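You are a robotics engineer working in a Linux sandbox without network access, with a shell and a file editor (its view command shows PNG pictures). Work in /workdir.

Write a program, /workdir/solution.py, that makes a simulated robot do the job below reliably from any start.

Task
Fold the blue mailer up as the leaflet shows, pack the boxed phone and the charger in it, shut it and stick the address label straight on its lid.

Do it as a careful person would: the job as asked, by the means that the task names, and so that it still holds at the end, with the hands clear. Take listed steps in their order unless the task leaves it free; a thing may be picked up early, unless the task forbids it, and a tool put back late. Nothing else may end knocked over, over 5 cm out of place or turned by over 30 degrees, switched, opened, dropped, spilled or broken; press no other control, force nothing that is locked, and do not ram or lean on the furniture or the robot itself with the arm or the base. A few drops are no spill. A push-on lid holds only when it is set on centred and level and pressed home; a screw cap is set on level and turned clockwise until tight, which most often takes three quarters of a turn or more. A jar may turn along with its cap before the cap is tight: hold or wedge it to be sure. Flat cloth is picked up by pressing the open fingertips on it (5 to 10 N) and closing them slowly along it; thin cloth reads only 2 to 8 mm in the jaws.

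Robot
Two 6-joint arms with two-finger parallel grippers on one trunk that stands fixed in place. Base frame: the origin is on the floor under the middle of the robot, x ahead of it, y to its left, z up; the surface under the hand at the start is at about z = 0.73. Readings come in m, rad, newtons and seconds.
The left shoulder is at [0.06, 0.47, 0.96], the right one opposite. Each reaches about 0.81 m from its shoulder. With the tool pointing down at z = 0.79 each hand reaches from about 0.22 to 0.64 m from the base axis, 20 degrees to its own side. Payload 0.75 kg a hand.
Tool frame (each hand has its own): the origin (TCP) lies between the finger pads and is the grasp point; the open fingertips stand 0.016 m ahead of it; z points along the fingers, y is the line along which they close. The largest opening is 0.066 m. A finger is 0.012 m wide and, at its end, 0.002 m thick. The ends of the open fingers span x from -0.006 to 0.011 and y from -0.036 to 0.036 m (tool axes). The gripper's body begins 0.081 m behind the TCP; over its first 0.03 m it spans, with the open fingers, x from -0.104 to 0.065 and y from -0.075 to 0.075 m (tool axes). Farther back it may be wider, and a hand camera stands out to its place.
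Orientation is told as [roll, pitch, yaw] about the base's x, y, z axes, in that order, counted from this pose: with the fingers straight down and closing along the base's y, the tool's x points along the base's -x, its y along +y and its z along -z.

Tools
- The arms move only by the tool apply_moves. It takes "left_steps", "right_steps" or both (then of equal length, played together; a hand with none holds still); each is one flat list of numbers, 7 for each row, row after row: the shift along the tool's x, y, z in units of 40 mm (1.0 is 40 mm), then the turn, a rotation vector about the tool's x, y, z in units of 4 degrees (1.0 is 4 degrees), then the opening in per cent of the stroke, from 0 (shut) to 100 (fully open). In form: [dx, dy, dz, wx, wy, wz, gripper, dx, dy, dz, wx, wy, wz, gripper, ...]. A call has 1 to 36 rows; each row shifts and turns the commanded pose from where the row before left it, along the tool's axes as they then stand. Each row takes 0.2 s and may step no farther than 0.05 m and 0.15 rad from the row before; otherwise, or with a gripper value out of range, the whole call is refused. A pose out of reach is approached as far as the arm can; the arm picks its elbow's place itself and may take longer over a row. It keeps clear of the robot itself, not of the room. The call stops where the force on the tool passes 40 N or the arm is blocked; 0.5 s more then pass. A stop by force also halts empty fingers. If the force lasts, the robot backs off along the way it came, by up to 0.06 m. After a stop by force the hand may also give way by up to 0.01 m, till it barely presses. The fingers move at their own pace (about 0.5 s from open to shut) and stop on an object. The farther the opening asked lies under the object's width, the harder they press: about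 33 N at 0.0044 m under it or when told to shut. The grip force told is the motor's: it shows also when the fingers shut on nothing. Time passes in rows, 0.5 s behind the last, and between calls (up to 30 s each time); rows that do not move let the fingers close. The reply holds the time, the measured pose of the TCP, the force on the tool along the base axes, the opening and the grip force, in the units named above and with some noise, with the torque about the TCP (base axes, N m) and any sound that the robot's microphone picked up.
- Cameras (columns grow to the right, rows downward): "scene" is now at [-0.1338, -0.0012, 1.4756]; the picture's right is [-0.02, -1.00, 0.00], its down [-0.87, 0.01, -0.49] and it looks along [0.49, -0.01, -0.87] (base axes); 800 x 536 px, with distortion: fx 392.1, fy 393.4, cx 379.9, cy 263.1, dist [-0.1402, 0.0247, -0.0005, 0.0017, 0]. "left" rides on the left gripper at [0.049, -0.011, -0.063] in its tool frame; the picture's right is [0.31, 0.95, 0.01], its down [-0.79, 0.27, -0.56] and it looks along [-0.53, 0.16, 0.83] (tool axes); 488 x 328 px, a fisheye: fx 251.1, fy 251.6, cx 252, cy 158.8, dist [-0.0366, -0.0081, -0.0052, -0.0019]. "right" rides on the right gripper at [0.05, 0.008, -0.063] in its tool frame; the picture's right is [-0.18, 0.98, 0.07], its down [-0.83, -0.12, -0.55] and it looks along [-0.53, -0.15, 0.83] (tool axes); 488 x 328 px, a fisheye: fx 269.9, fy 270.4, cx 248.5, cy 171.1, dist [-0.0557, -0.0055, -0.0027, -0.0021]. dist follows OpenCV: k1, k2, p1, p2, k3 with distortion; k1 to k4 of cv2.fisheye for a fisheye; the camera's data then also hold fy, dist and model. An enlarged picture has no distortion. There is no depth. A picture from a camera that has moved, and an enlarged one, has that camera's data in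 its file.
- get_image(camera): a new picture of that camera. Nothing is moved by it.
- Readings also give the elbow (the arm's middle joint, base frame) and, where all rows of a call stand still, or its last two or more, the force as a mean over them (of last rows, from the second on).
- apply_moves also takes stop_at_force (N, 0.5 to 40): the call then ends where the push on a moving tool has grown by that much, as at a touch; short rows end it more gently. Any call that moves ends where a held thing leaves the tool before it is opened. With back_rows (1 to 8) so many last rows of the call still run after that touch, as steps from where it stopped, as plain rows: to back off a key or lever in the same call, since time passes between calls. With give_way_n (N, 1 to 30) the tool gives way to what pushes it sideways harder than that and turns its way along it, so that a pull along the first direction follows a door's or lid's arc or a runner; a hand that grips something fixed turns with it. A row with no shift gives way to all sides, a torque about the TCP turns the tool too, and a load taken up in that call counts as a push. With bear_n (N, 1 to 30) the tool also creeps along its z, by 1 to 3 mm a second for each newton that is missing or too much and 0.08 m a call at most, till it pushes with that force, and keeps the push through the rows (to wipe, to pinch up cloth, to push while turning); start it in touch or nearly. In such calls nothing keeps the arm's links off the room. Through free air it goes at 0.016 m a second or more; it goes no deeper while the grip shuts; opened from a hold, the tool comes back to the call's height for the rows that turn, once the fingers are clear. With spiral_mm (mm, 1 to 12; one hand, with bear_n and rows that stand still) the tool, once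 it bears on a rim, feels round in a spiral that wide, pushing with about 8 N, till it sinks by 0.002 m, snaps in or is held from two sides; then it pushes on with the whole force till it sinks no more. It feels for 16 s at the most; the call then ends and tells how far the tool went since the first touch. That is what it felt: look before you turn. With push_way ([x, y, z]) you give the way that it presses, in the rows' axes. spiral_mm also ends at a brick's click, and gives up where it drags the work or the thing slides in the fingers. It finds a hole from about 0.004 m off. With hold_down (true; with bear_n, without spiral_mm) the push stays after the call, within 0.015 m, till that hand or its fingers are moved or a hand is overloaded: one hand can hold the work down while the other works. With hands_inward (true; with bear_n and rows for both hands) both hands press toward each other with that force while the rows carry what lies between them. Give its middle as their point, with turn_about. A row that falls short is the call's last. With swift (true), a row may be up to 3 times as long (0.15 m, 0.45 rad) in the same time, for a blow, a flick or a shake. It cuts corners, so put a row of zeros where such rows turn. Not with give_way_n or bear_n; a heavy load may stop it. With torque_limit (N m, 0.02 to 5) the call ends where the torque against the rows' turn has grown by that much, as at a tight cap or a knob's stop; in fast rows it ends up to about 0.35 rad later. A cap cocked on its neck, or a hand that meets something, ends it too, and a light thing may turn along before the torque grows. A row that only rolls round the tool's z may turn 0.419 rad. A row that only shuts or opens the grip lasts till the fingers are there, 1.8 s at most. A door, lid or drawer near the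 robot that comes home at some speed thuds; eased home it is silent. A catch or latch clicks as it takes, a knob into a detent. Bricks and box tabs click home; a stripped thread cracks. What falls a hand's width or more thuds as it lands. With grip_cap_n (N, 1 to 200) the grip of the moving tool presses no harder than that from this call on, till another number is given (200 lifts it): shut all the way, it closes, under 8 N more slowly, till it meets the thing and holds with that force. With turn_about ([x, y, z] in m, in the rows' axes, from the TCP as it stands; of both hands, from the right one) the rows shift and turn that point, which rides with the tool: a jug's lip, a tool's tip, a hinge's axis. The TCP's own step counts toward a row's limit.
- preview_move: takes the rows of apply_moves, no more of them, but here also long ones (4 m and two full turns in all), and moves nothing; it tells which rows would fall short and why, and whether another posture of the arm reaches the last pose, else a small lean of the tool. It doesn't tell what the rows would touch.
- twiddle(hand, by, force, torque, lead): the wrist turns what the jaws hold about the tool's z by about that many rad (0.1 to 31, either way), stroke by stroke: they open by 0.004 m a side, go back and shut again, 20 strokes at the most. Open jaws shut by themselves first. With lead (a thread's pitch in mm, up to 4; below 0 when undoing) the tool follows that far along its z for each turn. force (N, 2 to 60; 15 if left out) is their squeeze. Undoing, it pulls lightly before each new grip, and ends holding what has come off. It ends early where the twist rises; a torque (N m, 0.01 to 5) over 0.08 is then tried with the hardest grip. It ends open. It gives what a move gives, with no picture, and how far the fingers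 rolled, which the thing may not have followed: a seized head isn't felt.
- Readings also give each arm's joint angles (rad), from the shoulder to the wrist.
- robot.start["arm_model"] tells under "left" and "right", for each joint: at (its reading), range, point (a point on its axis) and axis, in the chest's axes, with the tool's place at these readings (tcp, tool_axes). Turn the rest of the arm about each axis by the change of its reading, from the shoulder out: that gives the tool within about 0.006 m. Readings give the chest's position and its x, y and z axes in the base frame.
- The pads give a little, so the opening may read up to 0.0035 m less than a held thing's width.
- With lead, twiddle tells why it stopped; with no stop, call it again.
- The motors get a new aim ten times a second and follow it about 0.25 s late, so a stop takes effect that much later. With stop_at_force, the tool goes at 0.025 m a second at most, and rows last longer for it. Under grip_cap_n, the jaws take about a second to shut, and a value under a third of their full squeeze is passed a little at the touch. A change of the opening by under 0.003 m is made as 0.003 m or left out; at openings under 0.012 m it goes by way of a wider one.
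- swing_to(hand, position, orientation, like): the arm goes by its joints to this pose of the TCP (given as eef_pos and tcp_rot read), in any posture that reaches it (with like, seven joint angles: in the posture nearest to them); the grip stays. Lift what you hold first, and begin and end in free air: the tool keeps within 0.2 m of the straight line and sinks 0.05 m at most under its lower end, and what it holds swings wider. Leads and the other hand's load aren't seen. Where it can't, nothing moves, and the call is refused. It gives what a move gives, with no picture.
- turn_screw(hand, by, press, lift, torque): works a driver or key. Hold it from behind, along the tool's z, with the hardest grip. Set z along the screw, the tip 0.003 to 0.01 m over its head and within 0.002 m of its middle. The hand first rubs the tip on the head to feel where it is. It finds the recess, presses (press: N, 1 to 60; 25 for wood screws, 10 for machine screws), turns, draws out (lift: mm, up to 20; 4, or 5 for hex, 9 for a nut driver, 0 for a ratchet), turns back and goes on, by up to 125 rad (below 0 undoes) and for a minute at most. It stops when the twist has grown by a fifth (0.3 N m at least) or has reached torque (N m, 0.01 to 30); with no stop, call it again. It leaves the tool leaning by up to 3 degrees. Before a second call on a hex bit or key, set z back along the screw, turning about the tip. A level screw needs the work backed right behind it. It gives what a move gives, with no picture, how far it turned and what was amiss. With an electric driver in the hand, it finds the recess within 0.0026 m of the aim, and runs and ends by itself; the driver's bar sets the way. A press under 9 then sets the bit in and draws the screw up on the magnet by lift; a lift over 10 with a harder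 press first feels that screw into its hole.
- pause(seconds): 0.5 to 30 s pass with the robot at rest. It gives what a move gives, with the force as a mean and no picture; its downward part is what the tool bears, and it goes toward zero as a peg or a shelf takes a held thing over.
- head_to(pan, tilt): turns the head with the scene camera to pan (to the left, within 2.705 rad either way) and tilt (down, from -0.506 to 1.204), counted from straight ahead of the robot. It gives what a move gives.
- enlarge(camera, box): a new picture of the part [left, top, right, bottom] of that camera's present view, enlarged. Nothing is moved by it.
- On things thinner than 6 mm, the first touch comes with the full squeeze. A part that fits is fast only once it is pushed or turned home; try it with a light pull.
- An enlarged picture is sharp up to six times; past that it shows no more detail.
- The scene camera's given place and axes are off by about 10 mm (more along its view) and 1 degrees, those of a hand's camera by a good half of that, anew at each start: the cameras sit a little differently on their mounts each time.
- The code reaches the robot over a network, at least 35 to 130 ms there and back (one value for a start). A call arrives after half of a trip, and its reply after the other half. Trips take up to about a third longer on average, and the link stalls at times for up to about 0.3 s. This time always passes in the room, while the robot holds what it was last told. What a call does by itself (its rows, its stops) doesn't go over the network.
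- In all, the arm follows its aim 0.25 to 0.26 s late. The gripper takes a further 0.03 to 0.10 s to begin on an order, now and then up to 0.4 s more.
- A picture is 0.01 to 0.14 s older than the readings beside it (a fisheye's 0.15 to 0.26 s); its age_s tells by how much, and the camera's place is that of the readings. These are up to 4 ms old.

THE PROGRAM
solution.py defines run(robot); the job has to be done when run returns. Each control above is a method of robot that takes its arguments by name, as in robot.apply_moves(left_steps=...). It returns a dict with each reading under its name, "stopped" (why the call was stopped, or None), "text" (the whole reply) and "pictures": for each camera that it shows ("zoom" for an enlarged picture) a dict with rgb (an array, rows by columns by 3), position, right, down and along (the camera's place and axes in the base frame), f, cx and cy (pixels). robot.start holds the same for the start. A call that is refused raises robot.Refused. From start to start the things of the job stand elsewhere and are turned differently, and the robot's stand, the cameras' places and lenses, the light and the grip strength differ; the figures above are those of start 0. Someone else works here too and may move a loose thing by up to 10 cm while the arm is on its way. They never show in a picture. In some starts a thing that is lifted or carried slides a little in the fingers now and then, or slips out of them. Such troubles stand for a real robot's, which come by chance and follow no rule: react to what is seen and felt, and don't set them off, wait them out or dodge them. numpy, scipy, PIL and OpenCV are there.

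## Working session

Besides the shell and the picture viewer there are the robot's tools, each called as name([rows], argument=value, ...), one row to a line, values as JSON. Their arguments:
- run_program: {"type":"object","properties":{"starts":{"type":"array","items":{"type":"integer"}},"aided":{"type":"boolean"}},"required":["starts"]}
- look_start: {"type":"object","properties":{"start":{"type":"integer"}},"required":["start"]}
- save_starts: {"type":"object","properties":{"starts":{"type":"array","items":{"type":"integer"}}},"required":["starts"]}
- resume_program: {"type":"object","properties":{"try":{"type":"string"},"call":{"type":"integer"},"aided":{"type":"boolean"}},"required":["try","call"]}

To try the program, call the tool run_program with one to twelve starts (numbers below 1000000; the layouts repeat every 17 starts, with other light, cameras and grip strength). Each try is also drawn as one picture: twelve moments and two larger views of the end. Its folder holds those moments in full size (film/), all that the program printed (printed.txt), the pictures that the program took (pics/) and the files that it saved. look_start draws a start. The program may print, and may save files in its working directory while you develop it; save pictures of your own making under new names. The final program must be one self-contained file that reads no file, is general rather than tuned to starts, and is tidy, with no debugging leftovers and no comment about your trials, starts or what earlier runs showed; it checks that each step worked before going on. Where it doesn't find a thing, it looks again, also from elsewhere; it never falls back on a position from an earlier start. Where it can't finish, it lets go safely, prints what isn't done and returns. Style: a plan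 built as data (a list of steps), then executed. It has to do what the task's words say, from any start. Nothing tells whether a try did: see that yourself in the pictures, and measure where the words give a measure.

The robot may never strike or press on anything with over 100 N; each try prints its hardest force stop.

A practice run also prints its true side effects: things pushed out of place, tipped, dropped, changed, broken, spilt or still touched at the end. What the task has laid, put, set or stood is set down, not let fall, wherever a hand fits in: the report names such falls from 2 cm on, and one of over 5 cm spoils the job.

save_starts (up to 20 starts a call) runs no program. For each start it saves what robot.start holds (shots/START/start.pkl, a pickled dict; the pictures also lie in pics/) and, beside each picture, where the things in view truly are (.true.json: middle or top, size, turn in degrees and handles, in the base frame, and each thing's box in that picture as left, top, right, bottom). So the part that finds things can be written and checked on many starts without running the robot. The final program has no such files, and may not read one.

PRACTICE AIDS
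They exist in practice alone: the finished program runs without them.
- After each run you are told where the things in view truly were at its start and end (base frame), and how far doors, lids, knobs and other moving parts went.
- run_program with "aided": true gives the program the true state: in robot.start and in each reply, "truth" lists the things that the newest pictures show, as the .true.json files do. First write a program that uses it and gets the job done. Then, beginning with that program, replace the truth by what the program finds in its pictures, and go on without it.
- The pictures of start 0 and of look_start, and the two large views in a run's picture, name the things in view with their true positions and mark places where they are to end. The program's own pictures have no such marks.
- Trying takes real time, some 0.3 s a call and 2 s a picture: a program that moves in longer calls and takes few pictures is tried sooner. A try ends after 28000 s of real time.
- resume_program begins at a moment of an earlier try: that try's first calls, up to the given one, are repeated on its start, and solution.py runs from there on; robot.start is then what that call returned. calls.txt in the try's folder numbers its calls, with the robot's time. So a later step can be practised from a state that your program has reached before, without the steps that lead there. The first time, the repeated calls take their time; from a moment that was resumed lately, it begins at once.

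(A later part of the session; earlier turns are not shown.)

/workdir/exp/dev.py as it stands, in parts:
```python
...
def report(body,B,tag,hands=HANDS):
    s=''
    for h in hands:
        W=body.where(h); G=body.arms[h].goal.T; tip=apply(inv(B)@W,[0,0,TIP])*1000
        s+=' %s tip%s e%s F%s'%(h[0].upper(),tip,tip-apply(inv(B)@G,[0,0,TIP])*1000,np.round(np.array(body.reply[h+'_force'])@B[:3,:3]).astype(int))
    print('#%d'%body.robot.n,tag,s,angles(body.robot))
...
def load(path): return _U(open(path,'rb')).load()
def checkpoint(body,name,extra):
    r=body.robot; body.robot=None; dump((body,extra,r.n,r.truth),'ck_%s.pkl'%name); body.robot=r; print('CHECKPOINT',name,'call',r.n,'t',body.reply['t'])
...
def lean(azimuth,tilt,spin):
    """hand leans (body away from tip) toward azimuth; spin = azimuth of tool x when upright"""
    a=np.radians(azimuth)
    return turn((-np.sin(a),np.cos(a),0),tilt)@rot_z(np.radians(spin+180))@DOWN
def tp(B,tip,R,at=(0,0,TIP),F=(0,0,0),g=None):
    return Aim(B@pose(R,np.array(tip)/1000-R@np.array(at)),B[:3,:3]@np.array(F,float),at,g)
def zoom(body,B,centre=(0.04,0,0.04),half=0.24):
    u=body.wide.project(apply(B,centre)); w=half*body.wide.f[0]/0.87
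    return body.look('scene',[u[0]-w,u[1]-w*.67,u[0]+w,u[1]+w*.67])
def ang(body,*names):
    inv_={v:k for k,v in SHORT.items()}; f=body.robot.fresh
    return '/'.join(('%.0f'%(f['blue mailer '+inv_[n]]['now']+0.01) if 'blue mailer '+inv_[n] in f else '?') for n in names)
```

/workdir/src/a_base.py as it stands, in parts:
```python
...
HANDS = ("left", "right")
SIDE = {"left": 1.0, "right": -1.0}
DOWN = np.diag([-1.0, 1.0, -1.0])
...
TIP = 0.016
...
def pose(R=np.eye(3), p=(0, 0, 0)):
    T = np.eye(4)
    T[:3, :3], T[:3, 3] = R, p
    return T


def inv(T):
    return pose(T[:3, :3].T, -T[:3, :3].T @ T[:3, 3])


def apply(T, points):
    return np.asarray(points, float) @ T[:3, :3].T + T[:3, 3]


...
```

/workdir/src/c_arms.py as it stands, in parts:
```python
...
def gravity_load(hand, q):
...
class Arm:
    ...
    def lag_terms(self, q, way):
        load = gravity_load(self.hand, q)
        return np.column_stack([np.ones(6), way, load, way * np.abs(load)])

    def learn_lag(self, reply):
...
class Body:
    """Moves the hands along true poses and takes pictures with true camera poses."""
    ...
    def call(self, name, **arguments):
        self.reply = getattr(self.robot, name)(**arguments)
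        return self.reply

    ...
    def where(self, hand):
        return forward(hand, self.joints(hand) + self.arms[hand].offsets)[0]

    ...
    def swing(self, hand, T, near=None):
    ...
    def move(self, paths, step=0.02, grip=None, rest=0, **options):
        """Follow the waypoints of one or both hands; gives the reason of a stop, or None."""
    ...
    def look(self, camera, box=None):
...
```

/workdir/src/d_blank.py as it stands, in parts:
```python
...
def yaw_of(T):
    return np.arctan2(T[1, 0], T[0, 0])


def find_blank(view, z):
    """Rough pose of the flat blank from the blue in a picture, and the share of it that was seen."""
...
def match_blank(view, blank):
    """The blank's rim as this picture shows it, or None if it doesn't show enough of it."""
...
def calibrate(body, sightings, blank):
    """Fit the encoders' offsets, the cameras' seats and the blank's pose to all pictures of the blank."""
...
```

```bash
cd /workdir; cat src/c_arms.py src/d_blank.py
```

```text
class Trouble(Exception):
    pass


def gravity_load(hand, q):
    T, points, axes = forward(hand, q)
    load = np.zeros(6)
    for mass, centre, n in ((0.8, 0.4 * points[1] + 0.6 * points[2], 2), (0.9, 0.4 * points[2] + 0.6 * points[3], 3),
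                            (0.8, points[3] + 0.08 * T[:3, 2], 6)):
        arm = centre - points[:n]
        load[:n] += 9.81 * mass * (arm[:, 0] * axes[:n, 1] - arm[:, 1] * axes[:n, 0])
    return load


class Aim:
    """A true pose of the TCP, and the force (base axes) that the hand is to exert at a point of the tool."""

    def __init__(self, T, force=(0, 0, 0), at=(0, 0, TIP), opening=None):
        self.T, self.force, self.at, self.opening = T, np.array(force, float), np.array(at, float), opening

    def toward(self, other, s):
        at = other.at
        R = blend(self.T, other.T, s)[:3, :3]
        point = (1 - s) * apply(self.T, at) + s * apply(other.T, at)
        return Aim(pose(R, point - R @ at), (1 - s) * self.force + s * other.force, at)


class Arm:
    """What is known of one arm: its command, the errors of its encoders and camera, and its lag."""

    LAG = np.array([[0.6, -3.4, 0, 0], [0.8, -9.3, 3.05, -1.35], [-2, -5, 2.5, -1.4],
                    [-1, -4.5, 0, 0], [-2, -6, 0, 0], [0.5, -5, 0, 0]]) / 1000
    LAG_SPREAD = np.array([[1, 1.5, 0.01, 0.01], [3, 4, 0.6, 0.5], [3, 3, 0.8, 0.6],
                           [1.5, 2, 3, 1], [1.5, 2, 3, 1], [1.5, 2, 0.01, 0.01]]) / 1000

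    STIFFNESS = np.array([165.0, 250.0, 250.0, 90.0, 180.0, 20.0])

    def __init__(self, hand):
        self.hand = hand
        self.strain = np.zeros(6)
        self.offsets = np.zeros(6)
        self.mount = np.zeros(6)
        self.way = np.zeros(6)
        self.lag = self.LAG.copy()
        self.lags_seen = []
        self.opening = STROKE
        self.command = self.goal = self.q = None

    def lag_terms(self, q, way):
        load = gravity_load(self.hand, q)
        return np.column_stack([np.ones(6), way, load, way * np.abs(load)])

    def learn_lag(self, reply):
        q = inverse(self.hand, read_pose(reply, self.hand), read_joints(reply, self.hand))
        asked = inverse(self.hand, self.command, read_joints(reply, self.hand))
        if q is None or asked is None or abs(q[4]) < 0.3:
            return
        self.lags_seen.append((self.lag_terms(self.q, self.way), q - asked))
        terms, seen = (np.array(x) for x in zip(*self.lags_seen))
        for j in range(6):
            weight = (np.abs(terms[:, j, 1]) > 0.99) / 0.003
            A = np.vstack([terms[:, j] * weight[:, None], np.diag(1 / self.LAG_SPREAD[j])])
            b = np.concatenate([seen[:, j] * weight, self.LAG[j] / self.LAG_SPREAD[j]])
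            self.lag[j] = np.linalg.lstsq(A, b, rcond=None)[0]

    def command_for(self, goal):
        """Advance to this aim and give the pose that has to be commanded for it."""
        q = inverse(self.hand, goal.T, self.q)
        if q is None:
            raise Trouble(f"the {self.hand} hand can't reach {np.round(goal.T[:3, 3], 3)}")
        _, points, axes = forward(self.hand, q)
        strain = (np.cross(apply(goal.T, goal.at) - points, goal.force) * axes).sum(1) / self.STIFFNESS
        self.way = np.clip(self.way + (q + strain - self.q - self.strain) / 0.002, -1, 1)
        self.q, self.goal, self.strain = q, goal, strain
        return forward(self.hand, q + strain - self.offsets - (self.lag_terms(q, self.way) * self.lag).sum(1))[0]


class Body:
    """Moves the hands along true poses and takes pictures with true camera poses."""

    def __init__(self, robot):
        self.robot = robot
        self.reply = robot.start
        self.arms = {hand: Arm(hand) for hand in HANDS}
        self.head_error = np.zeros(6)
        self.sounds = []

    def call(self, name, **arguments):
        self.reply = getattr(self.robot, name)(**arguments)
        return self.reply

    def joints(self, hand):
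        coarse = read_joints(self.reply, hand)
        fine = inverse(hand, read_pose(self.reply, hand), coarse)
        return fine if fine is not None and np.abs(fine - coarse).max() < 0.01 else coarse

    def where(self, hand):
        return forward(hand, self.joints(hand) + self.arms[hand].offsets)[0]

    def resync(self, hand):
        arm = self.arms[hand]
        arm.command = read_pose(self.reply, hand)
        arm.q, arm.goal = self.joints(hand) + arm.offsets, Aim(self.where(hand))
        arm.way, arm.strain = np.zeros(6), np.zeros(6)

    def swing(self, hand, T, near=None):
        arm = self.arms[hand]
        before = self.joints(hand) + arm.offsets
        arm.q = inverse(hand, T, np.array([0.5, 0, 1.5, 0, 1.2, 0]) if near is None else near)
        arm.way = np.sign(arm.q - before)
        arm.command = arm.command_for(Aim(T))
        self.call("swing_to", hand=hand, position=arm.command[:3, 3].tolist(), like=np.insert(arm.q, 2, 0).tolist(),
                  orientation=Rotation.from_matrix(arm.command[:3, :3] @ DOWN).as_euler("xyz").tolist())

    def move(self, paths, step=0.02, grip=None, rest=0, **options):
        """Follow the waypoints of one or both hands; gives the reason of a stop, or None."""
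        paths = {hand: [path] if isinstance(path, Aim) else path for hand, path in paths.items()}
        arms = [self.arms[hand] for hand in paths]
        for hand, opening in (grip or {}).items():
            self.arms[hand].opening = opening
        rows = {hand: [] for hand in paths}

        def count(starts, ends, shift, angle):
            return int(np.ceil(max(max(np.linalg.norm(B[:3, 3] - A[:3, 3]) / shift, 1e-6,
                                       np.linalg.norm(logv(A[:3, :3].T @ B[:3, :3])) / angle)
                                   for A, B in zip(starts, ends))))

        for i in range(max(map(len, paths.values())) + rest):
            starts, ends = [arm.goal for arm in arms], [path[min(i, len(path) - 1)] for path in paths.values()]
            n = count([A.T for A in starts], [B.T for B in ends], step, min(0.13, 0.03 + 6 * step))
            n = max(n, *(int(np.linalg.norm(B.force - A.force) / 5) + 1 for A, B in zip(starts, ends)))
            for arm, B in zip(arms, ends):
                arm.opening = arm.opening if B.opening is None else B.opening
            for k in range(1, n + 1):
                old = [arm.command for arm in arms]
                new = [arm.command_for(A.toward(B, k / n)) for arm, A, B in zip(arms, starts, ends)]
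                parts = count(old, new, 0.048, 0.147)
                for arm, A, B in zip(arms, old, new):
                    for part in range(1, parts + 1):
                        D = inv(arm.command) @ blend(A, B, part / parts)
                        arm.command = blend(A, B, part / parts)
                        rows[arm.hand].append([*D[:3, 3] / 0.04, *np.degrees(logv(D[:3, :3])) / 4,
                                               100 * arm.opening / STROKE])
        for first in range(0, len(rows[arms[0].hand]), 36):
            steps = {hand + "_steps": np.ravel(rows[hand][first:first + 36]).tolist() for hand in rows}
            stopped = self.call("apply_moves", **steps, **options)["stopped"]
            if stopped:
                for hand in paths:
                    self.resync(hand)
                return stopped
        return None

    def look(self, camera, box=None):
        if box is None:
            view = View(self.robot.get_image(camera=camera)["pictures"][camera])
        else:
            view = View(self.robot.enlarge(camera=camera, box=[int(v) for v in box])["pictures"]["zoom"])
        view.camera, view.told = camera, view.T
        if camera in HANDS:
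            view.q, view.told = self.joints(camera), inv(read_pose(self.reply, camera)) @ view.T
        view.T = self.camera_pose(view)
        return view

    def camera_pose(self, view):
        if view.camera == "scene":
            return view.told @ twist(self.head_error)
        arm = self.arms[view.camera]
        return forward(view.camera, view.q + arm.offsets)[0] @ view.told @ twist(arm.mount)


from scipy import ndimage
CARD = 0.003
HALF_OUTLINE = np.array([
    (-99, 0), (-100.5, 5.5), (-104.5, 9.5), (-110, 11), (-110, 90), (-108.3, 90), (-106.8, 112.3), (-92.1, 136.8),
    (-58, 136.8), (-54.7, 133), (-54.7, 91), (-53, 91), (-53, 152.3), (-49.2, 152.3), (-49, 159), (-45.9, 215.1),
    (-11, 215.1), (11, 215.1), (45.9, 215.1), (49, 159), (49.2, 152.3), (53, 152.3), (53, 91), (54.7, 91), (54.7, 133),
    (58, 136.8), (92.1, 136.8), (106.8, 112.3), (108.3, 90), (110, 90), (110, 82.5), (111.5, 82.5), (115.3, 94.6),
    (121.4, 105.4), (131.2, 115.3), (142.5, 124.3), (155.5, 131.8), (185.5, 131.8), (203.2, 82.9), (209.5, 82.9),
    (209.5, 77.7), (241.5, 77.7), (249.6, 75.5), (256.4, 70.6), (261, 63.5), (262.6, 56), (262.6, 0)]) / 1000
OUTLINE = np.vstack([HALF_OUTLINE, HALF_OUTLINE[-2:0:-1] * [1, -1]])


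def outline_samples():
    points, along = [], []
    for a, b in zip(OUTLINE, np.roll(OUTLINE, -1, 0)):
        length, (x, y) = np.linalg.norm(b - a), np.abs(a + b) / 2
        if length < 0.006 or x < 0.002 or (0.052 < x < 0.056 and y < 0.125):
            continue
        n = max(1, int((length - 0.003) / 0.004))
        for s in 0.0015 + (np.arange(n) + 0.5) / n * (length - 0.003):
            points.append([*a + (b - a) * s / length, CARD])
            along.append([*(b - a) / length, 0])
    return np.array(points), np.array(along), np.cross(EZ, along)


RIM, RIM_ALONG, RIM_OUT = outline_samples()


def outline_distance_map():
    filled = cv2.fillPoly(np.zeros((1000, 1000), np.uint8), [np.round(OUTLINE * 1000 + 500).astype(np.int32)], 1)
    filled = cv2.morphologyEx(filled, cv2.MORPH_CLOSE, np.ones((3, 3), np.uint8))
    return (ndimage.distance_transform_edt(1 - filled) - ndimage.distance_transform_edt(filled)) / 1000


OUTLINE_DISTANCE = outline_distance_map()


def flat_pose(x, y, z, yaw):
    return pose(rot_z(yaw), (x, y, z))


def yaw_of(T):
    return np.arctan2(T[1, 0], T[0, 0])


def find_blank(view, z):
    """Rough pose of the flat blank from the blue in a picture, and the share of it that was seen."""
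    cell, half = 0.004, 75
    xs, ys = np.arange(-0.25, 1.05, cell), np.arange(-0.8, 0.8, cell)
    pixels = view.project(np.stack([*np.meshgrid(xs, ys), np.full((len(ys), len(xs)), z)], -1))
    blue = sample(blue_mask(view.rgb).astype(np.float32), pixels) * view.inside(pixels)
    best = (-1, None)
    for yaw in np.radians(np.arange(-180, 180, 3)):
        corners = np.round(OUTLINE @ rot_z(yaw)[:2, :2].T / cell + half).astype(np.int32)
        shape = cv2.fillPoly(np.zeros((2 * half + 1,) * 2, np.float32), [corners], 1)
        scores = cv2.matchTemplate(blue, 2 * shape - cv2.dilate(shape, np.ones((9, 9))), cv2.TM_CCORR) / shape.sum()
        _, score, _, (i, j) = cv2.minMaxLoc(scores)
        if score > best[0]:
            best = (score, flat_pose(xs[i + half], ys[j + half], z, yaw))
    return best[1], best[0]


def rim_edges(view, T, reach):
    """Where the blank's rim really shows near where a camera at T (in the blank's frame) should see it."""
    at = view.project(RIM, T)
    tangent = view.project(RIM + 1e-4 * RIM_ALONG, T) - at
    normal = tangent[:, ::-1] * [-1, 1] / (np.linalg.norm(tangent, axis=1, keepdims=True) + 1e-12)
    normal *= np.sign((normal * (view.project(RIM + 1e-4 * RIM_OUT, T) - at)).sum(1, keepdims=True))
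    steps = np.arange(-reach - 4, reach + 4.01, 0.5)
    colours = sample(view.rgb, at[:, None] + steps[:, None] * normal[:, None])
    blue = blueness(colours)
    fall = -ndimage.gaussian_filter1d(blue, 2, axis=1, order=1)
    i, k = np.arange(len(at)), fall[:, 8:-8].argmax(1) + 8
    a, b, c = fall[i, k - 1], fall[i, k], fall[i, k + 1]
    shift = steps[k] + 0.5 * np.clip(0.5 * (a - c) / (a - 2 * b + c - 1e-9), -1, 1)
    good = (view.inside(at, 8) & (blue[i, k - 6] > 0.2 * colours[i, k - 6, 2] + 6) & (b >= np.maximum(a, c))
            & (blue[i, k + 7] < 0.5 * blue[i, k - 6]) & (colours[i, k + 8, 0] > 1.3 * colours[i, k - 6, 0] + 10))
    return RIM[good], (at + normal * shift[:, None])[good], normal[good]


def edge_errors(view, T, edges):
    points, pixels, normals = edges
    return ((view.project(points, T) - pixels) * normals).sum(1)


def match_blank(view, blank):
    """The blank's rim as this picture shows it, or None if it doesn't show enough of it."""
    T = inv(blank) @ view.T
    mask = cv2.morphologyEx(blue_mask(view.rgb).astype(np.uint8), cv2.MORPH_CLOSE, np.ones((3, 3), np.uint8))
    contours = [c[:, 0] for c in cv2.findContours(mask, cv2.RETR_EXTERNAL, cv2.CHAIN_APPROX_NONE)[0]
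                if cv2.contourArea(c) > 1500]
    if not contours:
        return None
    pixels = np.vstack(contours)[::3]
    beside = cv2.dilate(view.rgb[..., 0], np.ones((9, 9), np.uint8))[pixels[:, 1], pixels[:, 0]]
    pixels = pixels[view.inside(pixels) & (beside > 1.4 * np.median(view.rgb[..., 0][mask > 0]) + 15)]
    if len(pixels) < 40:
        return None
    rays = view.rays(pixels)
    scale = [0.01] * 3 + [0.05] * 3

    def off_outline(x):
        C = T @ twist(x)
        way = rays @ C[:3, :3].T
        far = (CARD - C[2, 3]) / np.minimum(way[:, 2], -0.05)
        hits = (C[:3, 3] + way * far[:, None]) * 1000 + 500
        off = ndimage.map_coordinates(OUTLINE_DISTANCE, [hits[:, 1], hits[:, 0]], order=1, mode="nearest")
        return np.concatenate([off / far * view.f[0] * np.sqrt(np.abs(way[:, 2])), x[:3] / 0.003, x[3:] / 0.02])

    x = np.zeros(6)
    for tolerance in (25, 10, 3, 1):
        x = least_squares(off_outline, x, loss="cauchy", f_scale=tolerance, x_scale=scale, max_nfev=25).x
    T = T @ twist(x)
    for reach in (5, 3, 2):
        edges = rim_edges(view, T, reach)
        if len(edges[0]) < 40:
            return None
        fit = least_squares(lambda x: edge_errors(view, T @ twist(x), edges), np.zeros(6), loss="cauchy",
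                            f_scale=0.6, x_scale=scale, max_nfev=25)
        T = T @ twist(fit.x)
    good = np.abs(fit.fun) < 1.2
    return tuple(part[good] for part in edges) if good.mean() > 0.75 else None


def calibrate(body, sightings, blank):
    """Fit the encoders' offsets, the cameras' seats and the blank's pose to all pictures of the blank."""
    spread = np.concatenate([np.radians([0.7, 0.5, 0.6, 2.5, 1.5, 1.5]), [0.005] * 3, np.radians([0.5] * 3)] * 2
                            + [[0.008] * 3, np.radians([0.8] * 3)])

    def take(x):
        for i, hand in enumerate(HANDS):
            body.arms[hand].offsets, body.arms[hand].mount = x[12 * i:12 * i + 6], x[12 * i + 6:12 * i + 12]
        body.head_error = x[24:30]
        return flat_pose(*x[30:])

    def errors(x):
        back = inv(take(x))
        return np.concatenate([edge_errors(view, back @ body.camera_pose(view), edges) / 2
                               for view, edges in sightings] + [x[:30] / spread])

    now = np.concatenate([part for arm in body.arms.values() for part in (arm.offsets, arm.mount)]
                         + [body.head_error, blank[:3, 3], [yaw_of(blank)]])
    fit = least_squares(errors, now, x_scale=0.01, max_nfev=15)
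    return take(fit.x), 2 * np.median(np.abs(fit.fun[:-30]))
```

```bash
cd /workdir; cat exp/dev.py exp/e3.py exp/e5.py; cat build.sh last.sh; ls runs
```

```text
import pickle, sys, os, copy, traceback
np.set_printoptions(suppress=True, linewidth=220, precision=1)
SHORT={'front wall':'FW','back wall':'BW','lid':'LID','tuck flap':'TF'}
for _s in HANDS:
    for _a,_b in (('front ear','fe'),('back ear','be'),('outer wall','ow'),('wall top','wt'),('inner wall','iw'),('lid wing','wg')): SHORT[_s+' '+_a]=_s[0].upper()+_b
class Spy:
    def __init__(s,robot): s.r=robot; s.start=robot.start; s.Refused=robot.Refused; s.n=0; s.truth={}; s.fresh={}; s.note(robot.start)
    def note(s,r):
        for t in r.get('truth') or []: s.truth[t['name']]=t; s.fresh[t['name']]=t
    def __getattr__(s,name):
        def f(**k):
            s.n+=1
            if name not in('get_image','enlarge'): s.fresh={}
            r=getattr(s.r,name)(**k); s.note(r)
            if r.get('stopped'): print('   STOP',s.n,r['stopped'][:150])
            for line in r['text'].split('\n'):
                key=line.split(':')[0]
                if name not in('get_image','enlarge') and not key.startswith(('left_','right_','left joints','right joints','chest','head pan','stopped','stops so')) and key!='t': print('   TEXT',s.n,line[:200])
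            return r
        return f
def angles(spy):
    out=[]
    for n,t in spy.fresh.items():
        if 'now' in t and n.startswith('blue mailer'): out.append((list(SHORT).index(n[12:]) if n[12:] in SHORT else 3,'%s %.0f'%(SHORT.get(n[12:],n[12:]),t['now']+0.01)))
    m=spy.fresh.get('blue mailer')
    return ' '.join(o for _,o in sorted(out))+(' | %s y%.0f t%s'%(m['centre'],m['yaw']+90,m['tilt']) if m else '')
def report(body,B,tag,hands=HANDS):
    s=''
    for h in hands:
        W=body.where(h); G=body.arms[h].goal.T; tip=apply(inv(B)@W,[0,0,TIP])*1000
        s+=' %s tip%s e%s F%s'%(h[0].upper(),tip,tip-apply(inv(B)@G,[0,0,TIP])*1000,np.round(np.array(body.reply[h+'_force'])@B[:3,:3]).astype(int))
    print('#%d'%body.robot.n,tag,s,angles(body.robot))
class _P(pickle.Pickler):
    def persistent_id(s,o):
        if isinstance(o,type) and globals().get(o.__name__) is o and o.__module__==Spy.__module__: return o.__name__
class _U(pickle.Unpickler):
    def persistent_load(s,n): return globals()[n]
def dump(o,path):
    with open(path,'wb') as f: _P(f).dump(o)
def load(path): return _U(open(path,'rb')).load()
def checkpoint(body,name,extra):
    r=body.robot; body.robot=None; dump((body,extra,r.n,r.truth),'ck_%s.pkl'%name); body.robot=r; print('CHECKPOINT',name,'call',r.n,'t',body.reply['t'])
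def restore(spy,path):
    body,extra,spy.n,spy.truth=load('/workdir/runs/'+path); body.robot=spy
    for a in body.arms.values():
        if isinstance(a.goal,np.ndarray): a.goal=Aim(a.goal); a.strain=np.zeros(6)
    return body,extra
def run(robot):
    sys.stdout=open('out.txt','w',buffering=1)
    try: main(Spy(robot))
    except Exception: traceback.print_exc(file=sys.stdout)
def lean(azimuth,tilt,spin):
    """hand leans (body away from tip) toward azimuth; spin = azimuth of tool x when upright"""
    a=np.radians(azimuth)
    return turn((-np.sin(a),np.cos(a),0),tilt)@rot_z(np.radians(spin+180))@DOWN
def tp(B,tip,R,at=(0,0,TIP),F=(0,0,0),g=None):
    return Aim(B@pose(R,np.array(tip)/1000-R@np.array(at)),B[:3,:3]@np.array(F,float),at,g)
def zoom(body,B,centre=(0.04,0,0.04),half=0.24):
    u=body.wide.project(apply(B,centre)); w=half*body.wide.f[0]/0.87
    return body.look('scene',[u[0]-w,u[1]-w*.67,u[0]+w,u[1]+w*.67])
def ang(body,*names):
    inv_={v:k for k,v in SHORT.items()}; f=body.robot.fresh
    return '/'.join(('%.0f'%(f['blue mailer '+inv_[n]]['now']+0.01) if 'blue mailer '+inv_[n] in f else '?') for n in names)
def main(robot):
    body=Body(robot)
    for h in HANDS: body.swing(h,pose(DOWN,(0.3,0.36*SIDE[h],0.98)))
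    body.call('head_to',pan=0,tilt=0.95)
    body.wide=v=body.look('scene'); B,sc=find_blank(v,0.73); print(B[:3,3]*1000,np.degrees(yaw_of(B)),sc)
    v=zoom(body,B,(0.06,0,0),0.29); S=[(v,match_blank(v,B))]; B,e=calibrate(body,S,B); print(B[:3,3]*1000,np.degrees(yaw_of(B)),e)
    C=pose(p=B[:3,3]); raw=[]
    for p,az,tilt,spin in [((50,150,170),0,10,180),((70,150,110),0,25,180),((20,170,100),90,5,140),((40,140,130),180,25,100),((80,150,90),0,0,80),((40,150,120),180,25,30),((0,140,100),30,30,90),((0,130,120),100,15,200)]:
        body.move({h:tp(C,np.array(p)*[1,SIDE[h],1],lean(az*SIDE[h],tilt,spin*SIDE[h])) for h in HANDS},step=0.03,rest=2)
        for h in HANDS:
            body.arms[h].learn_lag(body.reply); v=body.look(h); m=match_blank(v,B); raw.append(v)
            if m is not None: S.append((v,m))
    B,e=calibrate(body,S,B); print(len(S),[len(m[0]) for v,m in S],B[:3,3]*1000,np.degrees(yaw_of(B)),e)
    for a in body.arms.values(): print(np.degrees(a.offsets),a.mount[:3]*1000,np.degrees(a.mount[3:]),a.lag[1:3].ravel()*1000)
    body.move({h:tp(B,(0,170*SIDE[h],120),lean(0,0,150*SIDE[h])) for h in HANDS},step=0.03); report(body,B,'ready')
    pickle.dump([v.__dict__ for v in raw],open('raw.pkl','wb'))
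    checkpoint(body,'cal',B)
    body.move({'left':tp(B,(0,60,20),lean(90,10,90))},grip={'left':0.0})
    for z in (6,4,2,0,-2):
        body.move({'left':tp(B,(0,60,z),lean(90,10,90))},step=0.004); report(body,B,'hold',['left'])
    R=lean(-90,40,180); at=(0.002,-0.034,TIP)
    body.move({'right':tp(B,(25,-228,20),R,at)})
    def rep(tag):
        body.look('right'); print('   f',apply(inv(B)@body.where('right'),at)*1000,end=' '); report(body,B,tag,['right'])
    for z in (4,2,0,-2):
        body.move({'right':tp(B,(25,-228,z),R,at)},step=0.004); report(body,B,z,['right'])
    for y in (-218,-214,-211,-208):
        body.move({'right':tp(B,(25,y,-1),R,at)},step=0.002); rep(y)
    for y,z in ((-208,5),(-208,12),(-206,20),(-200,30),(-190,40),(-170,50),(-150,60)):
        body.move({'right':tp(B,(25,y,z),R,at)},step=0.003); rep((y,z))
    zoom(body,B)
def main(robot):
    body,B=restore(robot,'006_start8/ck_cal.pkl')
    h='right'; s=-1; at=(0.002,0.033*s,TIP); R=lean(90*s,8,180)
    def go(x,y,z,**k): body.move({h:tp(B,(x,y*s,z),R,at)},**k)
    def rep(tag,names):
        f=apply(inv(B)@body.where(h),at)*1000; F=np.array(body.reply[h+'_force'])@B[:3,:3]
        print('%s(%.1f,%.1f F%.0f,%.0f) %s'%(tag,f[1]*s,f[2],F[1]*s,F[2],ang(body,*names)),end='; ')
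    def lift(x,edge,L,pre,top,names):
        go(x,edge+4,90); go(x,edge+4,10); go(x,edge+4,-2,step=0.003)
        go(x,edge-pre,-0.5,step=0.003); rep('in',names)
        for a in range(10,top+1,10):
            go(x,edge-L+(L-pre)*np.cos(np.radians(a)),(L-pre)*np.sin(np.radians(a)),step=0.003); rep(a,names)
        go(x,edge+15,L*np.sin(np.radians(top))); go(x,edge+15,90); rep('free',names); print()
    o='left'
    body.move({o:[tp(B,(40,70,120),lean(90,15,100)),tp(B,(40,70,12),lean(90,15,100))]},grip={o:0.0})
    body.move({o:tp(B,(40,70,-9),lean(90,15,100))},step=0.004); report(body,B,'hold',['left'])
    N=('Rbe','BW')
    lift(78,137,47,8,40,N)
    R=lean(-90,20,-90); at=(-0.004,0,TIP); body.arms[h].opening=0
    go(78,165,90); go(78,150,6)
    def P(a,L=47,c=90):
        a=np.radians(a); return (c+L*np.cos(a)-2,L*np.sin(a)-7) if a<1.2 else (c+(L-8)*np.cos(a)+1.5*np.sin(a),1.5+(L-8)*np.sin(a)-1.5*np.cos(a))
    lo=20
    for top,wait in ((60,0),(90,0),(90,0),(90,20),(120,0),(150,0),(150,0),(178,0),(178,10)):
        body.move({h:[tp(B,(78,-P(a)[0],P(a)[1]),R,at) for a in np.linspace(lo,top,12)]},step=0.006); rep(top,N)
        if wait: body.call('pause',seconds=wait); rep('w',N)
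        lo=max(15,top-100)
        body.move({h:[tp(B,(78,-P(a)[0],P(a)[1]),R,at) for a in np.linspace(top,lo,8)]},step=0.01); rep('rel',N)
        body.call('pause',seconds=3); print(ang(body,*N))
    body.call('pause',seconds=25); print(ang(body,*N))
    report(body,B,'end')
    zoom(body,B)
#!/bin/bash
cd /workdir; cat src/*.py exp/dev.py "$@" > solution.py; python3 -m py_compile solution.py
#!/bin/bash
cd /workdir; d=$(ls -dt runs/* | head -1); echo $d; cat $d/out.txt | cut -c1-${1:-230}
002_start4
003_start4
003_start8
004_start4
005_start8
006_start8
007_start8
008_start8
009_start8
010_start8
011_start8
```

View /workdir/start0/pics/000_scene.png

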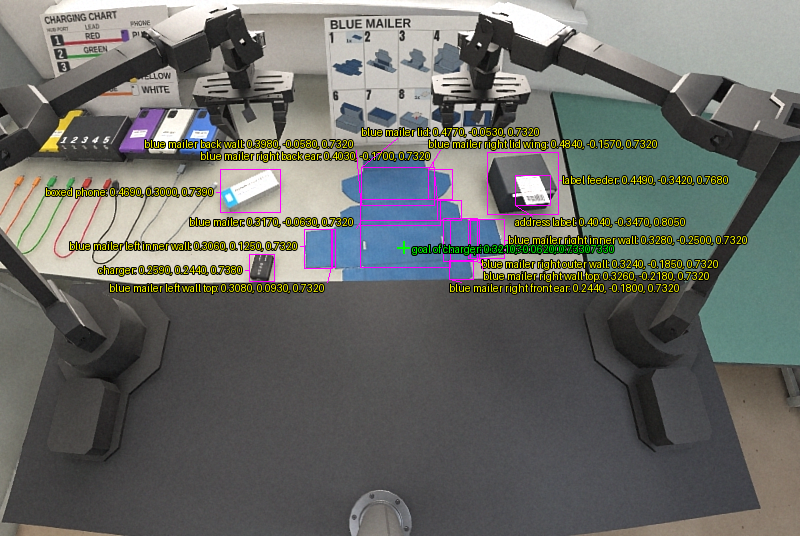

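```bash
cd /workdir; cat fit7.py; ls pics runs/011_start8 runs/011_start8/*/ shots/8 shots/8/pics; python3 -c "
import json
t=json.load(open('shots/8/pics/000_scene.true.json'))
print(json.dumps(t)[:6000])"
```

```text
exec(open('fit2.py').read().split('for d in sys')[0])
D=pickle.load(open(sys.argv[1]+'/D.pkl','rb')); S=[]
for h,q,mv,c,Fd,F,M in D:
    H,p,a=forward(h,q); S.append(dict(h=h,q=q,e=q-inverse(h,c,q),g=grav(h,q),Jv=np.cross(a,apply(H,[0,0,TIP])-p),J=np.c_[np.cross(a,H[:3,3]-p),a],way=np.clip(mv/0.004,-1,1),free=Fd is None,F=np.array(F),M=np.array(M),Fd=Fd))
S=[s for s in S if not(s["h"]=="left" and abs(s["e"]).max()>0.1)]; print(len(S),np.abs([s["e"] for s in S]).max(0))
def solve(x,s,lam):
    K=np.exp(x[:6]); a,b,c,d=(x[6:30]/1000).reshape(4,6); kap=x[30]; kb=x[31:37]*100
    P=np.linalg.solve(s['J'].T@s['J']+np.diag([1e-4]*3+[lam]*3),s['J'].T)[:3]
    F=np.zeros(3) if s['free'] else s['F']
    for it in range(3):
        fr=-s['way']*(c+d*abs(s['g']+kap*s['Jv']@F)); sig=0.002+(1-abs(s['way']))*np.array([3,20,10,5,6,5])/1000
        A=np.vstack([s['Jv']/K[:,None]/sig[:,None],np.eye(3)/1.5]); y=np.r_[(s['e']-a-b*s['g']-fr)/sig,(s['F']-P@(kb*fr))/1.5]
        if not s['free']: F=np.linalg.lstsq(A,y,rcond=None)[0]
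    return A@F-y,F
x0=np.r_[np.log([165,250,250,90,180,20]),[.6,.8,-2,-1,-2,.5],[0,3.05,2.5,0,0,0],[3.4,9.3,5,4.5,6,5],[0,1.35,1.4,0,0,0],1,[.3,.55,.7,0,0,0]]
sp=np.r_[[1]*6,[3]*6,[.01,1,1,5,3,.01],[4]*6,[1.5]*6,0.3,[0.5]*6]
for lam in (0.001,1):
    r=least_squares(lambda x:np.r_[np.concatenate([solve(x,s,lam)[0] for s in S]),(x-x0)/sp],x0,loss='soft_l1',max_nfev=20); x=r.x
    print(lam,r.cost,'K',np.exp(x[:6]),'kap',x[30],'kb',x[31:]); print(x[6:30].reshape(4,6)); print('res',r.fun[:-37].reshape(-1,9).std(0))
    E=np.array([solve(x,s,lam)[1]+s['Fd'] for s in S if not s['free']]); print('force err',E.mean(0),E.std(0))
pics:
a.png
b.png
starts0.png
starts1.png

runs/011_start8:
D.pkl
calls.txt
film
film.png
out.txt
printed.txt
solution.py

runs/011_start8/film/:
00_27s.png
01_38s.png
02_55s.png
03_65s.png
04_76s.png
05_86s.png
06_103s.png
07_117s.png
08_131s.png
09_147s.png
10_174s.png
11_189s.png

shots/8:
pics
start.pkl

shots/8/pics:
000_left.json
000_left.png
000_left.true.json
000_right.json
000_right.png
000_right.true.json
000_scene.json
000_scene.png
000_scene.true.json
{"time_s": 0.0, "things": [{"name": "blue mailer", "centre": [0.338, 0.002, 0.728], "size": [0.186, 0.103, 0.003], "yaw": -83.0, "tilt": 0, "foot_top_z": [0.727, 0.73], "box": [367, 323, 451, 367]}, {"name": "boxed phone", "centre": [0.522, 0.42, 0.735], "size": [0.132, 0.056, 0.017], "yaw": -39.0, "tilt": 0, "foot_top_z": [0.727, 0.744], "box": [230, 254, 284, 295]}, {"name": "blue mailer inside", "top": [0.342, 0.002, 0.73], "size": [0.142, 0.076], "yaw": -83.0}, {"name": "charger", "centre": [0.52, 0.267, 0.736], "size": [0.054, 0.039, 0.018], "yaw": -76.0, "tilt": 0, "foot_top_z": [0.727, 0.745], "box": [301, 269, 322, 285]}, {"name": "address label", "centre": [0.505, -0.302, 0.802], "size":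 [0.056, 0.076, 0.0], "yaw": -90.0, "tilt": 0, "foot_top_z": [0.802, 0.803], "box": [520, 263, 547, 288]}, {"name": "blue mailer left inner wall", "centre": [0.315, 0.188, 0.728], "handles": [[0.312, 0.209, 0.728]], "moves": "turns", "axis": [0.99, 0.12, 0.0], "pivot": [0.318, 0.159, 0.728], "now": -0.0, "shut_open": [90.0, 0.0], "box": [313, 329, 340, 367]}, {"name": "blue mailer left wall top", "centre": [0.319, 0.156, 0.728], "moves": "turns", "axis": [0.99, 0.12, 0.0], "pivot": [0.319, 0.153, 0.728], "now": -0.0, "shut_open": [90.0, 0.0], "box": [338, 329, 343, 367]}, {"name": "blue mailer left outer wall", "centre": [0.323, 0.124, 0.728], "moves": "turns", "axis": [0.99, 0.12, 0.0], "pivot": [0.326, 0.094, 0.728], "now": -0.0, "shut_open": [90.0, 0.0], "box": [341, 327, 368, 369]}, {"name": "blue mailer left back ear", "centre": [0.403, 0.123, 0.728], "handles": [[0.397, 0.139, 0.728]], "moves": "turns", "axis": [0.99, 0.12, 0.0], "pivot": [0.408, 0.101, 0.728], "now": 0.0, "shut_open": [90.0, 0.0], "box": [350, 307, 369, 327]}, {"name": "blue mailer left lid wing", "centre": [0.484, 0.124, 0.728], "handles": [[0.492, 0.146, 0.728]], "moves": "turns", "axis": [0.99, 0.12, 0.0], "pivot": [0.485, 0.103, 0.728], "now": 0.0, "shut_open": [90.0, 0.0], "box": [352, 279, 372, 306]}, {"name": "blue mailer left front ear", "centre": [0.245, 0.103, 0.728], "handles": [[0.247, 0.121, 0.728]], "moves": "turns", "axis": [0.99, 0.12, 0.0], "pivot": [0.246, 0.081, 0.728], "now": -0.0, "shut_open": [90.0, 0.0], "box": [348, 367, 370, 388]}, {"name": "blue mailer back wall", "centre": [0.418, 0.012, 0.728], "moves": "turns", "axis": [0.12, -0.99, 0.0], "pivot": [0.389, 0.008, 0.728], "now": -0.0, "shut_open": [90.0, 0.0], "box": [369, 304, 443, 327]}, {"name": "blue mailer right front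 ear", "centre": [0.273, -0.12, 0.728], "handles": [[0.278, -0.136, 0.728]], "moves": "turns", "axis": [-0.99, -0.12, 0.0], "pivot": [0.268, -0.098, 0.728], "now": -0.0, "shut_open": [90.0, 0.0], "box": [450, 361, 474, 386]}, {"name": "blue mailer front wall", "centre": [0.258, -0.008, 0.728], "moves": "turns", "axis": [-0.12, 0.99, 0.0], "pivot": [0.287, -0.005, 0.728], "now": 0.0, "shut_open": [90.0, 0.0], "box": [369, 362, 454, 389]}, {"name": "blue mailer right outer wall", "centre": [0.353, -0.12, 0.728], "moves": "turns", "axis": [-0.99, -0.12, 0.0], "pivot": [0.349, -0.091, 0.728], "now": -0.0, "shut_open": [90.0, 0.0], "box": [445, 321, 478, 363]}, {"name": "blue mailer lid", "centre": [0.497, 0.021, 0.728], "moves": "turns", "axis": [0.12, -0.99, 0.0], "pivot": [0.447, 0.015, 0.728], "now": -0.0, "shut_open": [90.0, 0.0], "box": [371, 275, 437, 306]}]}
```

```bash
cd /workdir; ls runs/002_start4 runs/002_start4/pics runs/003_start8/pics | head -60; cat runs/010_start8/out.txt | cut -c1-400 | head -30
```

```text
runs/002_start4:
calls.txt
film
film.png
pics
printed.txt
solution.py

runs/002_start4/pics:
000_left.json
000_left.png
000_right.json
000_right.png
000_scene.json
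000_scene.png
002_scene.json
002_scene.png
003_zoom.json
003_zoom.png
004_zoom.json
004_zoom.png
005_zoom.json
005_zoom.png
006_zoom.json
006_zoom.png
007_zoom.json
007_zoom.png
008_zoom.json
008_zoom.png
009_zoom.json
009_zoom.png
010_zoom.json
010_zoom.png
011_zoom.json
011_zoom.png
013_scene.json
013_scene.png
014_zoom.json
014_zoom.png
015_zoom.json
015_zoom.png
016_zoom.json
016_zoom.png
017_zoom.json
017_zoom.png
018_zoom.json
018_zoom.png

runs/003_start8/pics:
000_left.json
000_left.png
000_right.json
000_right.png
000_scene.json
000_scene.png
008_scene.json
008_scene.png
010_left.json
010_left.png
013_left.json
   STOP 68 stopped in row 3 (left hand): the force on the tool passed its limit at 49 N (the readings are from after the stop); the commanded pose is now the mea
   TEXT 85 right hand out of reach, approached as far as the arm can: row 2 (row 2: the arm can't take that pose from this posture; short by 0.007 m and 0.035 rad)
   TEXT 89 right hand out of reach, approached as far as the arm can: row 1 (row 1: the arm can't take that pose from this posture; short by 0.004 m and 0.052 rad)
```

View /workdir/runs/002_start4/pics/003_zoom.png

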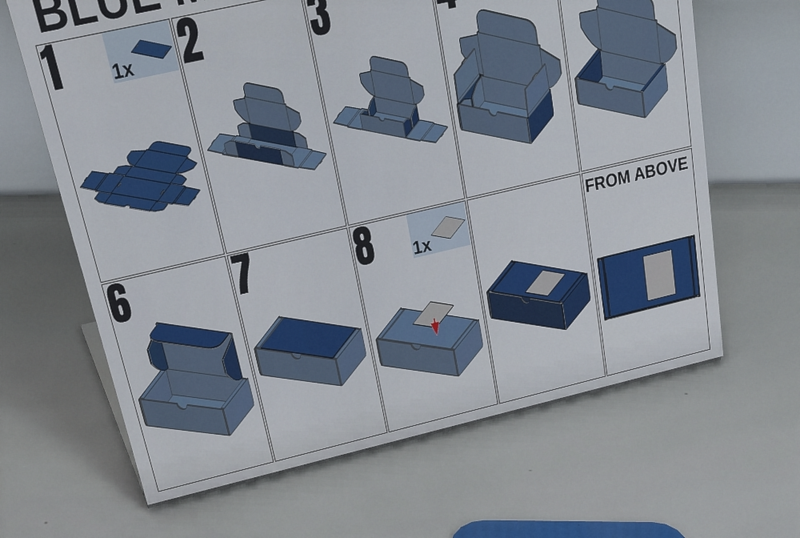

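View /workdir/runs/011_start8/film.png

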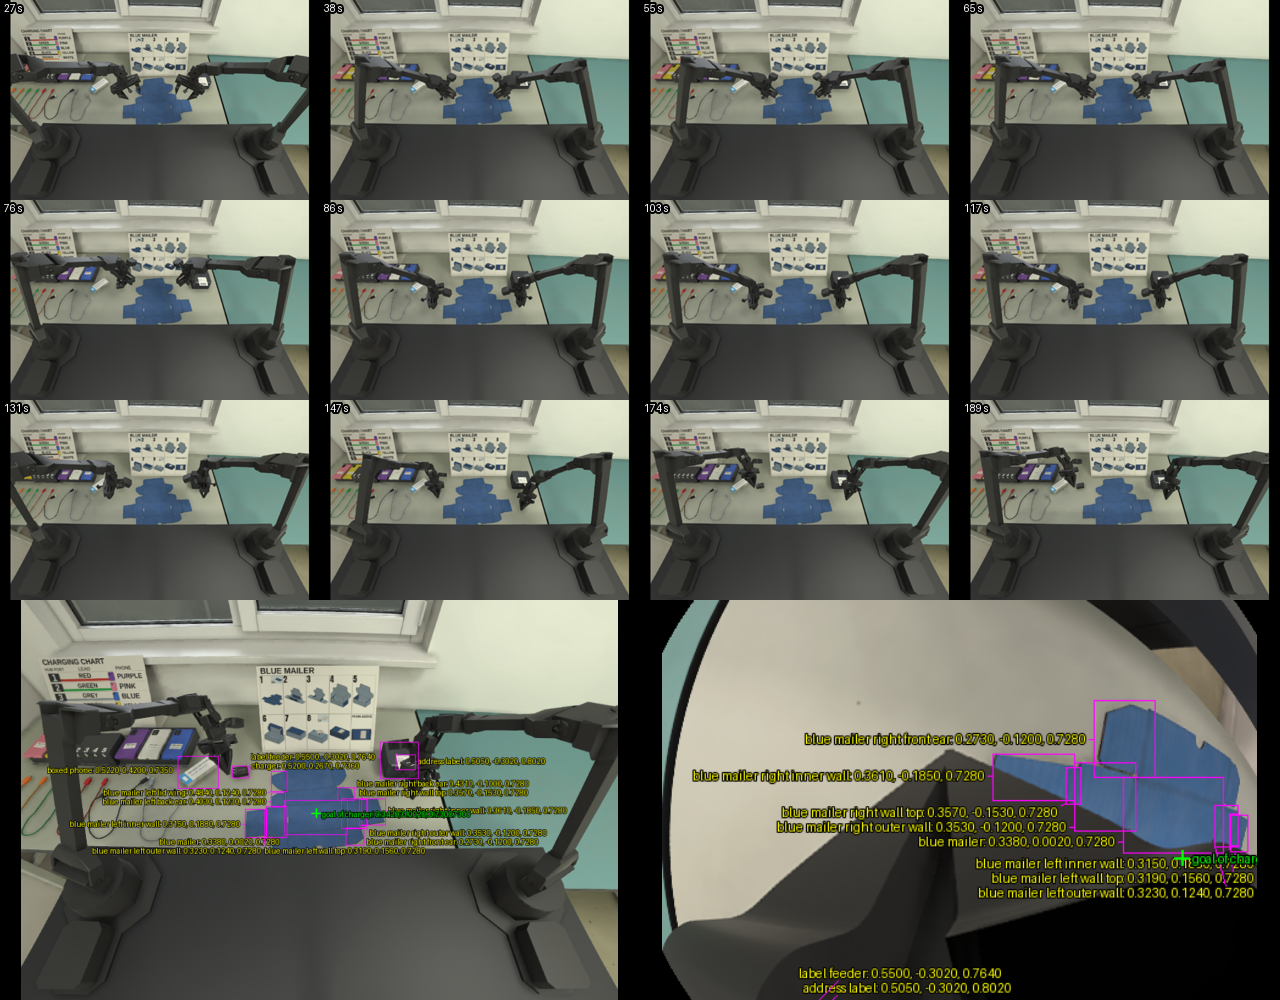

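```bash
cd /workdir; python3 - <<'E'
s=open('src/c_arms.py').read()
s=s.replace('''    LAG = np.array([[0.6, -3.4, 0, 0], [0.8, -9.3, 3.05, -1.35], [-2, -5, 2.5, -1.4],
                    [-1, -4.5, 0, 0], [-2, -6, 0, 0], [0.5, -5, 0, 0]]) / 1000''','''    LAG = np.array([[0.7, -3, 0, -1.2], [-1, -9.3, 3.2, -1.4], [-2.2, -5.5, 2.3, -1],
                    [-0.8, -3.5, 6, -1.2], [-1, -5.5, -2, -2], [1, -4, 0, 0]]) / 1000''')
s=s.replace("np.array([165.0, 250.0, 250.0, 90.0, 180.0, 20.0])","np.array([160.0, 190.0, 400.0, 64.0, 128.0, 20.0])")
s=s.replace('''    def lag_terms(self, q, way):
        load = gravity_load(self.hand, q)
        return np.column_stack([np.ones(6), way, load, way * np.abs(load)])''','''    def lag_terms(self, q, way):
        load = gravity_load(self.hand, q)
        return np.column_stack([np.ones(6), way, load, way * np.abs(load - 0.8 * self.strain * self.STIFFNESS)])''')
open('src/c_arms.py','w').write(s)
E
grep -n "def grav" -A8 fit2.py
cat > exp/cal.py <<'E'
def startup(robot):
    body=Body(robot)
    for h in HANDS: body.swing(h,pose(DOWN,(0.3,0.36*SIDE[h],0.98)))
    body.call('head_to',pan=0,tilt=0.95)
    body.wide=v=body.look('scene'); B,sc=find_blank(v,0.73)
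    v=zoom(body,B,(0.06,0,0),0.29); S=[(v,match_blank(v,B))]; B,e=calibrate(body,S,B)
    C=pose(p=B[:3,3])
    for p,az,tilt,spin in [((50,150,170),0,10,180),((70,150,110),0,25,180),((20,170,100),90,5,140),((40,140,130),180,25,100),((80,150,90),0,0,80),((40,150,120),180,25,30),((0,140,100),30,30,90),((0,130,120),100,15,200)]:
        body.move({h:tp(C,np.array(p)*[1,SIDE[h],1],lean(az*SIDE[h],tilt,spin*SIDE[h])) for h in HANDS},step=0.03,rest=2)
        for h in HANDS:
            body.arms[h].learn_lag(body.reply); v=body.look(h); m=match_blank(v,B)
            if m is not None: S.append((v,m))
    B,e=calibrate(body,S,B); print(len(S),B[:3,3]*1000,np.degrees(yaw_of(B)),e)
    body.move({h:tp(B,(0,170*SIDE[h],120),lean(0,0,150*SIDE[h])) for h in HANDS},step=0.03); report(body,B,'ready')
    checkpoint(body,'cal',B)
    return body,B
E
cat > exp/e7.py <<'E'
def main(robot):
    body,B=startup(robot)
    h='right'; s=-1; at=(0.002,0.033*s,TIP); R=lean(90*s,10,180)
    def A(x,y,z,F=(0,0)): return tp(B,(x,y*s,z),R,at,(0,F[0]*s,F[1]))
    def go(*a,**k): body.move({h:A(*a)},**k)
    def rep(tag,names):
        f=apply(inv(B)@body.where(h),at)*1000; F=np.array(body.reply[h+'_force'])@B[:3,:3]
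        print('%s(%.1f,%.1f F%.0f,%.0f) %s'%(tag,f[1]*s,f[2],F[1]*s,F[2],ang(body,*names)),end='; ')
    def lift(x,edge,L,push,top,names):
        go(x,edge+5,90); go(x,edge+5,10); go(x,edge+5,0,(0,-3),step=0.003); rep('dn',names)
        go(x,edge,0,(-push,-2),step=0.003); rep('in',names)
        for a in range(10,top+1,10):
            c,n=np.cos(np.radians(a)),np.sin(np.radians(a))
            go(x,edge-L+L*c,L*n,(-push*c,-push*n+2),step=0.003); rep(a,names)
        go(x,edge+15,L*np.sin(np.radians(top))); go(x,edge+15,90); rep('free',names); print()
    o='left'
    body.move({o:[tp(B,(40,70,120),lean(90,15,100)),tp(B,(40,70,12),lean(90,15,100))]},grip={o:0.0})
    body.move({o:[tp(B,(40,70,3),lean(90,15,100)),tp(B,(40,70,3),lean(90,15,100),F=(0,0,-22))]},step=0.004); report(body,B,'hold',['left'])
    N=('Rbe','BW')
    lift(78,137,47,9,40,N)
    checkpoint(body,'ear',B)
    R=lean(-90,20,-90); at=(-0.004,0,TIP); body.arms[h].opening=0
    go(78,165,90); go(78,150,4)
    def P(a,L=47,c=90):
        a=np.radians(a); return (c+L*np.cos(a)-2,L*np.sin(a)-7) if a<1.2 else (c+(L-8)*np.cos(a)+1.5*np.sin(a),1.5+(L-8)*np.sin(a)-1.5*np.cos(a))
    lo=14
    for top,wait in ((45,0),(60,0),(90,0),(90,0),(90,20),(120,0),(150,0),(150,0),(178,0),(178,10)):
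        body.move({h:[tp(B,(78,-P(a)[0],P(a)[1]),R,at) for a in np.linspace(lo,top,12)]},step=0.006); rep(top,N)
        if wait: body.call('pause',seconds=wait); rep('w',N)
        lo=max(14,top-120)
        body.move({h:[tp(B,(78,-P(a)[0],P(a)[1]),R,at) for a in np.linspace(top,lo,8)]},step=0.01); rep('rel',N)
        body.call('pause',seconds=3); print(ang(body,*N))
    body.call('pause',seconds=25); print(ang(body,*N))
    report(body,B,'end')
    zoom(body,B)
E
./build.sh exp/cal.py exp/e7.py
```

```text
4:def grav(h,q):
5-    T,p,a=forward(h,q)
6-    ms=[(0.8,0.4*p[1]+0.6*p[2],2),(0.9,0.4*p[2]+0.6*p[3],3),(0.8,p[3]+0.08*T[:3,2],6)]
7-    tau=np.zeros(6)
8-    for m,c,n in ms: tau[:n]+=(np.cross(c-p[:n],[0,0,-9.81*m])*a[:n]).sum(1)
9-    return tau
10-for d in sys.argv[1:]:
11-  D=pickle.load(open(d+'/fit.pkl','rb'))
12-  for h in HANDS:
```

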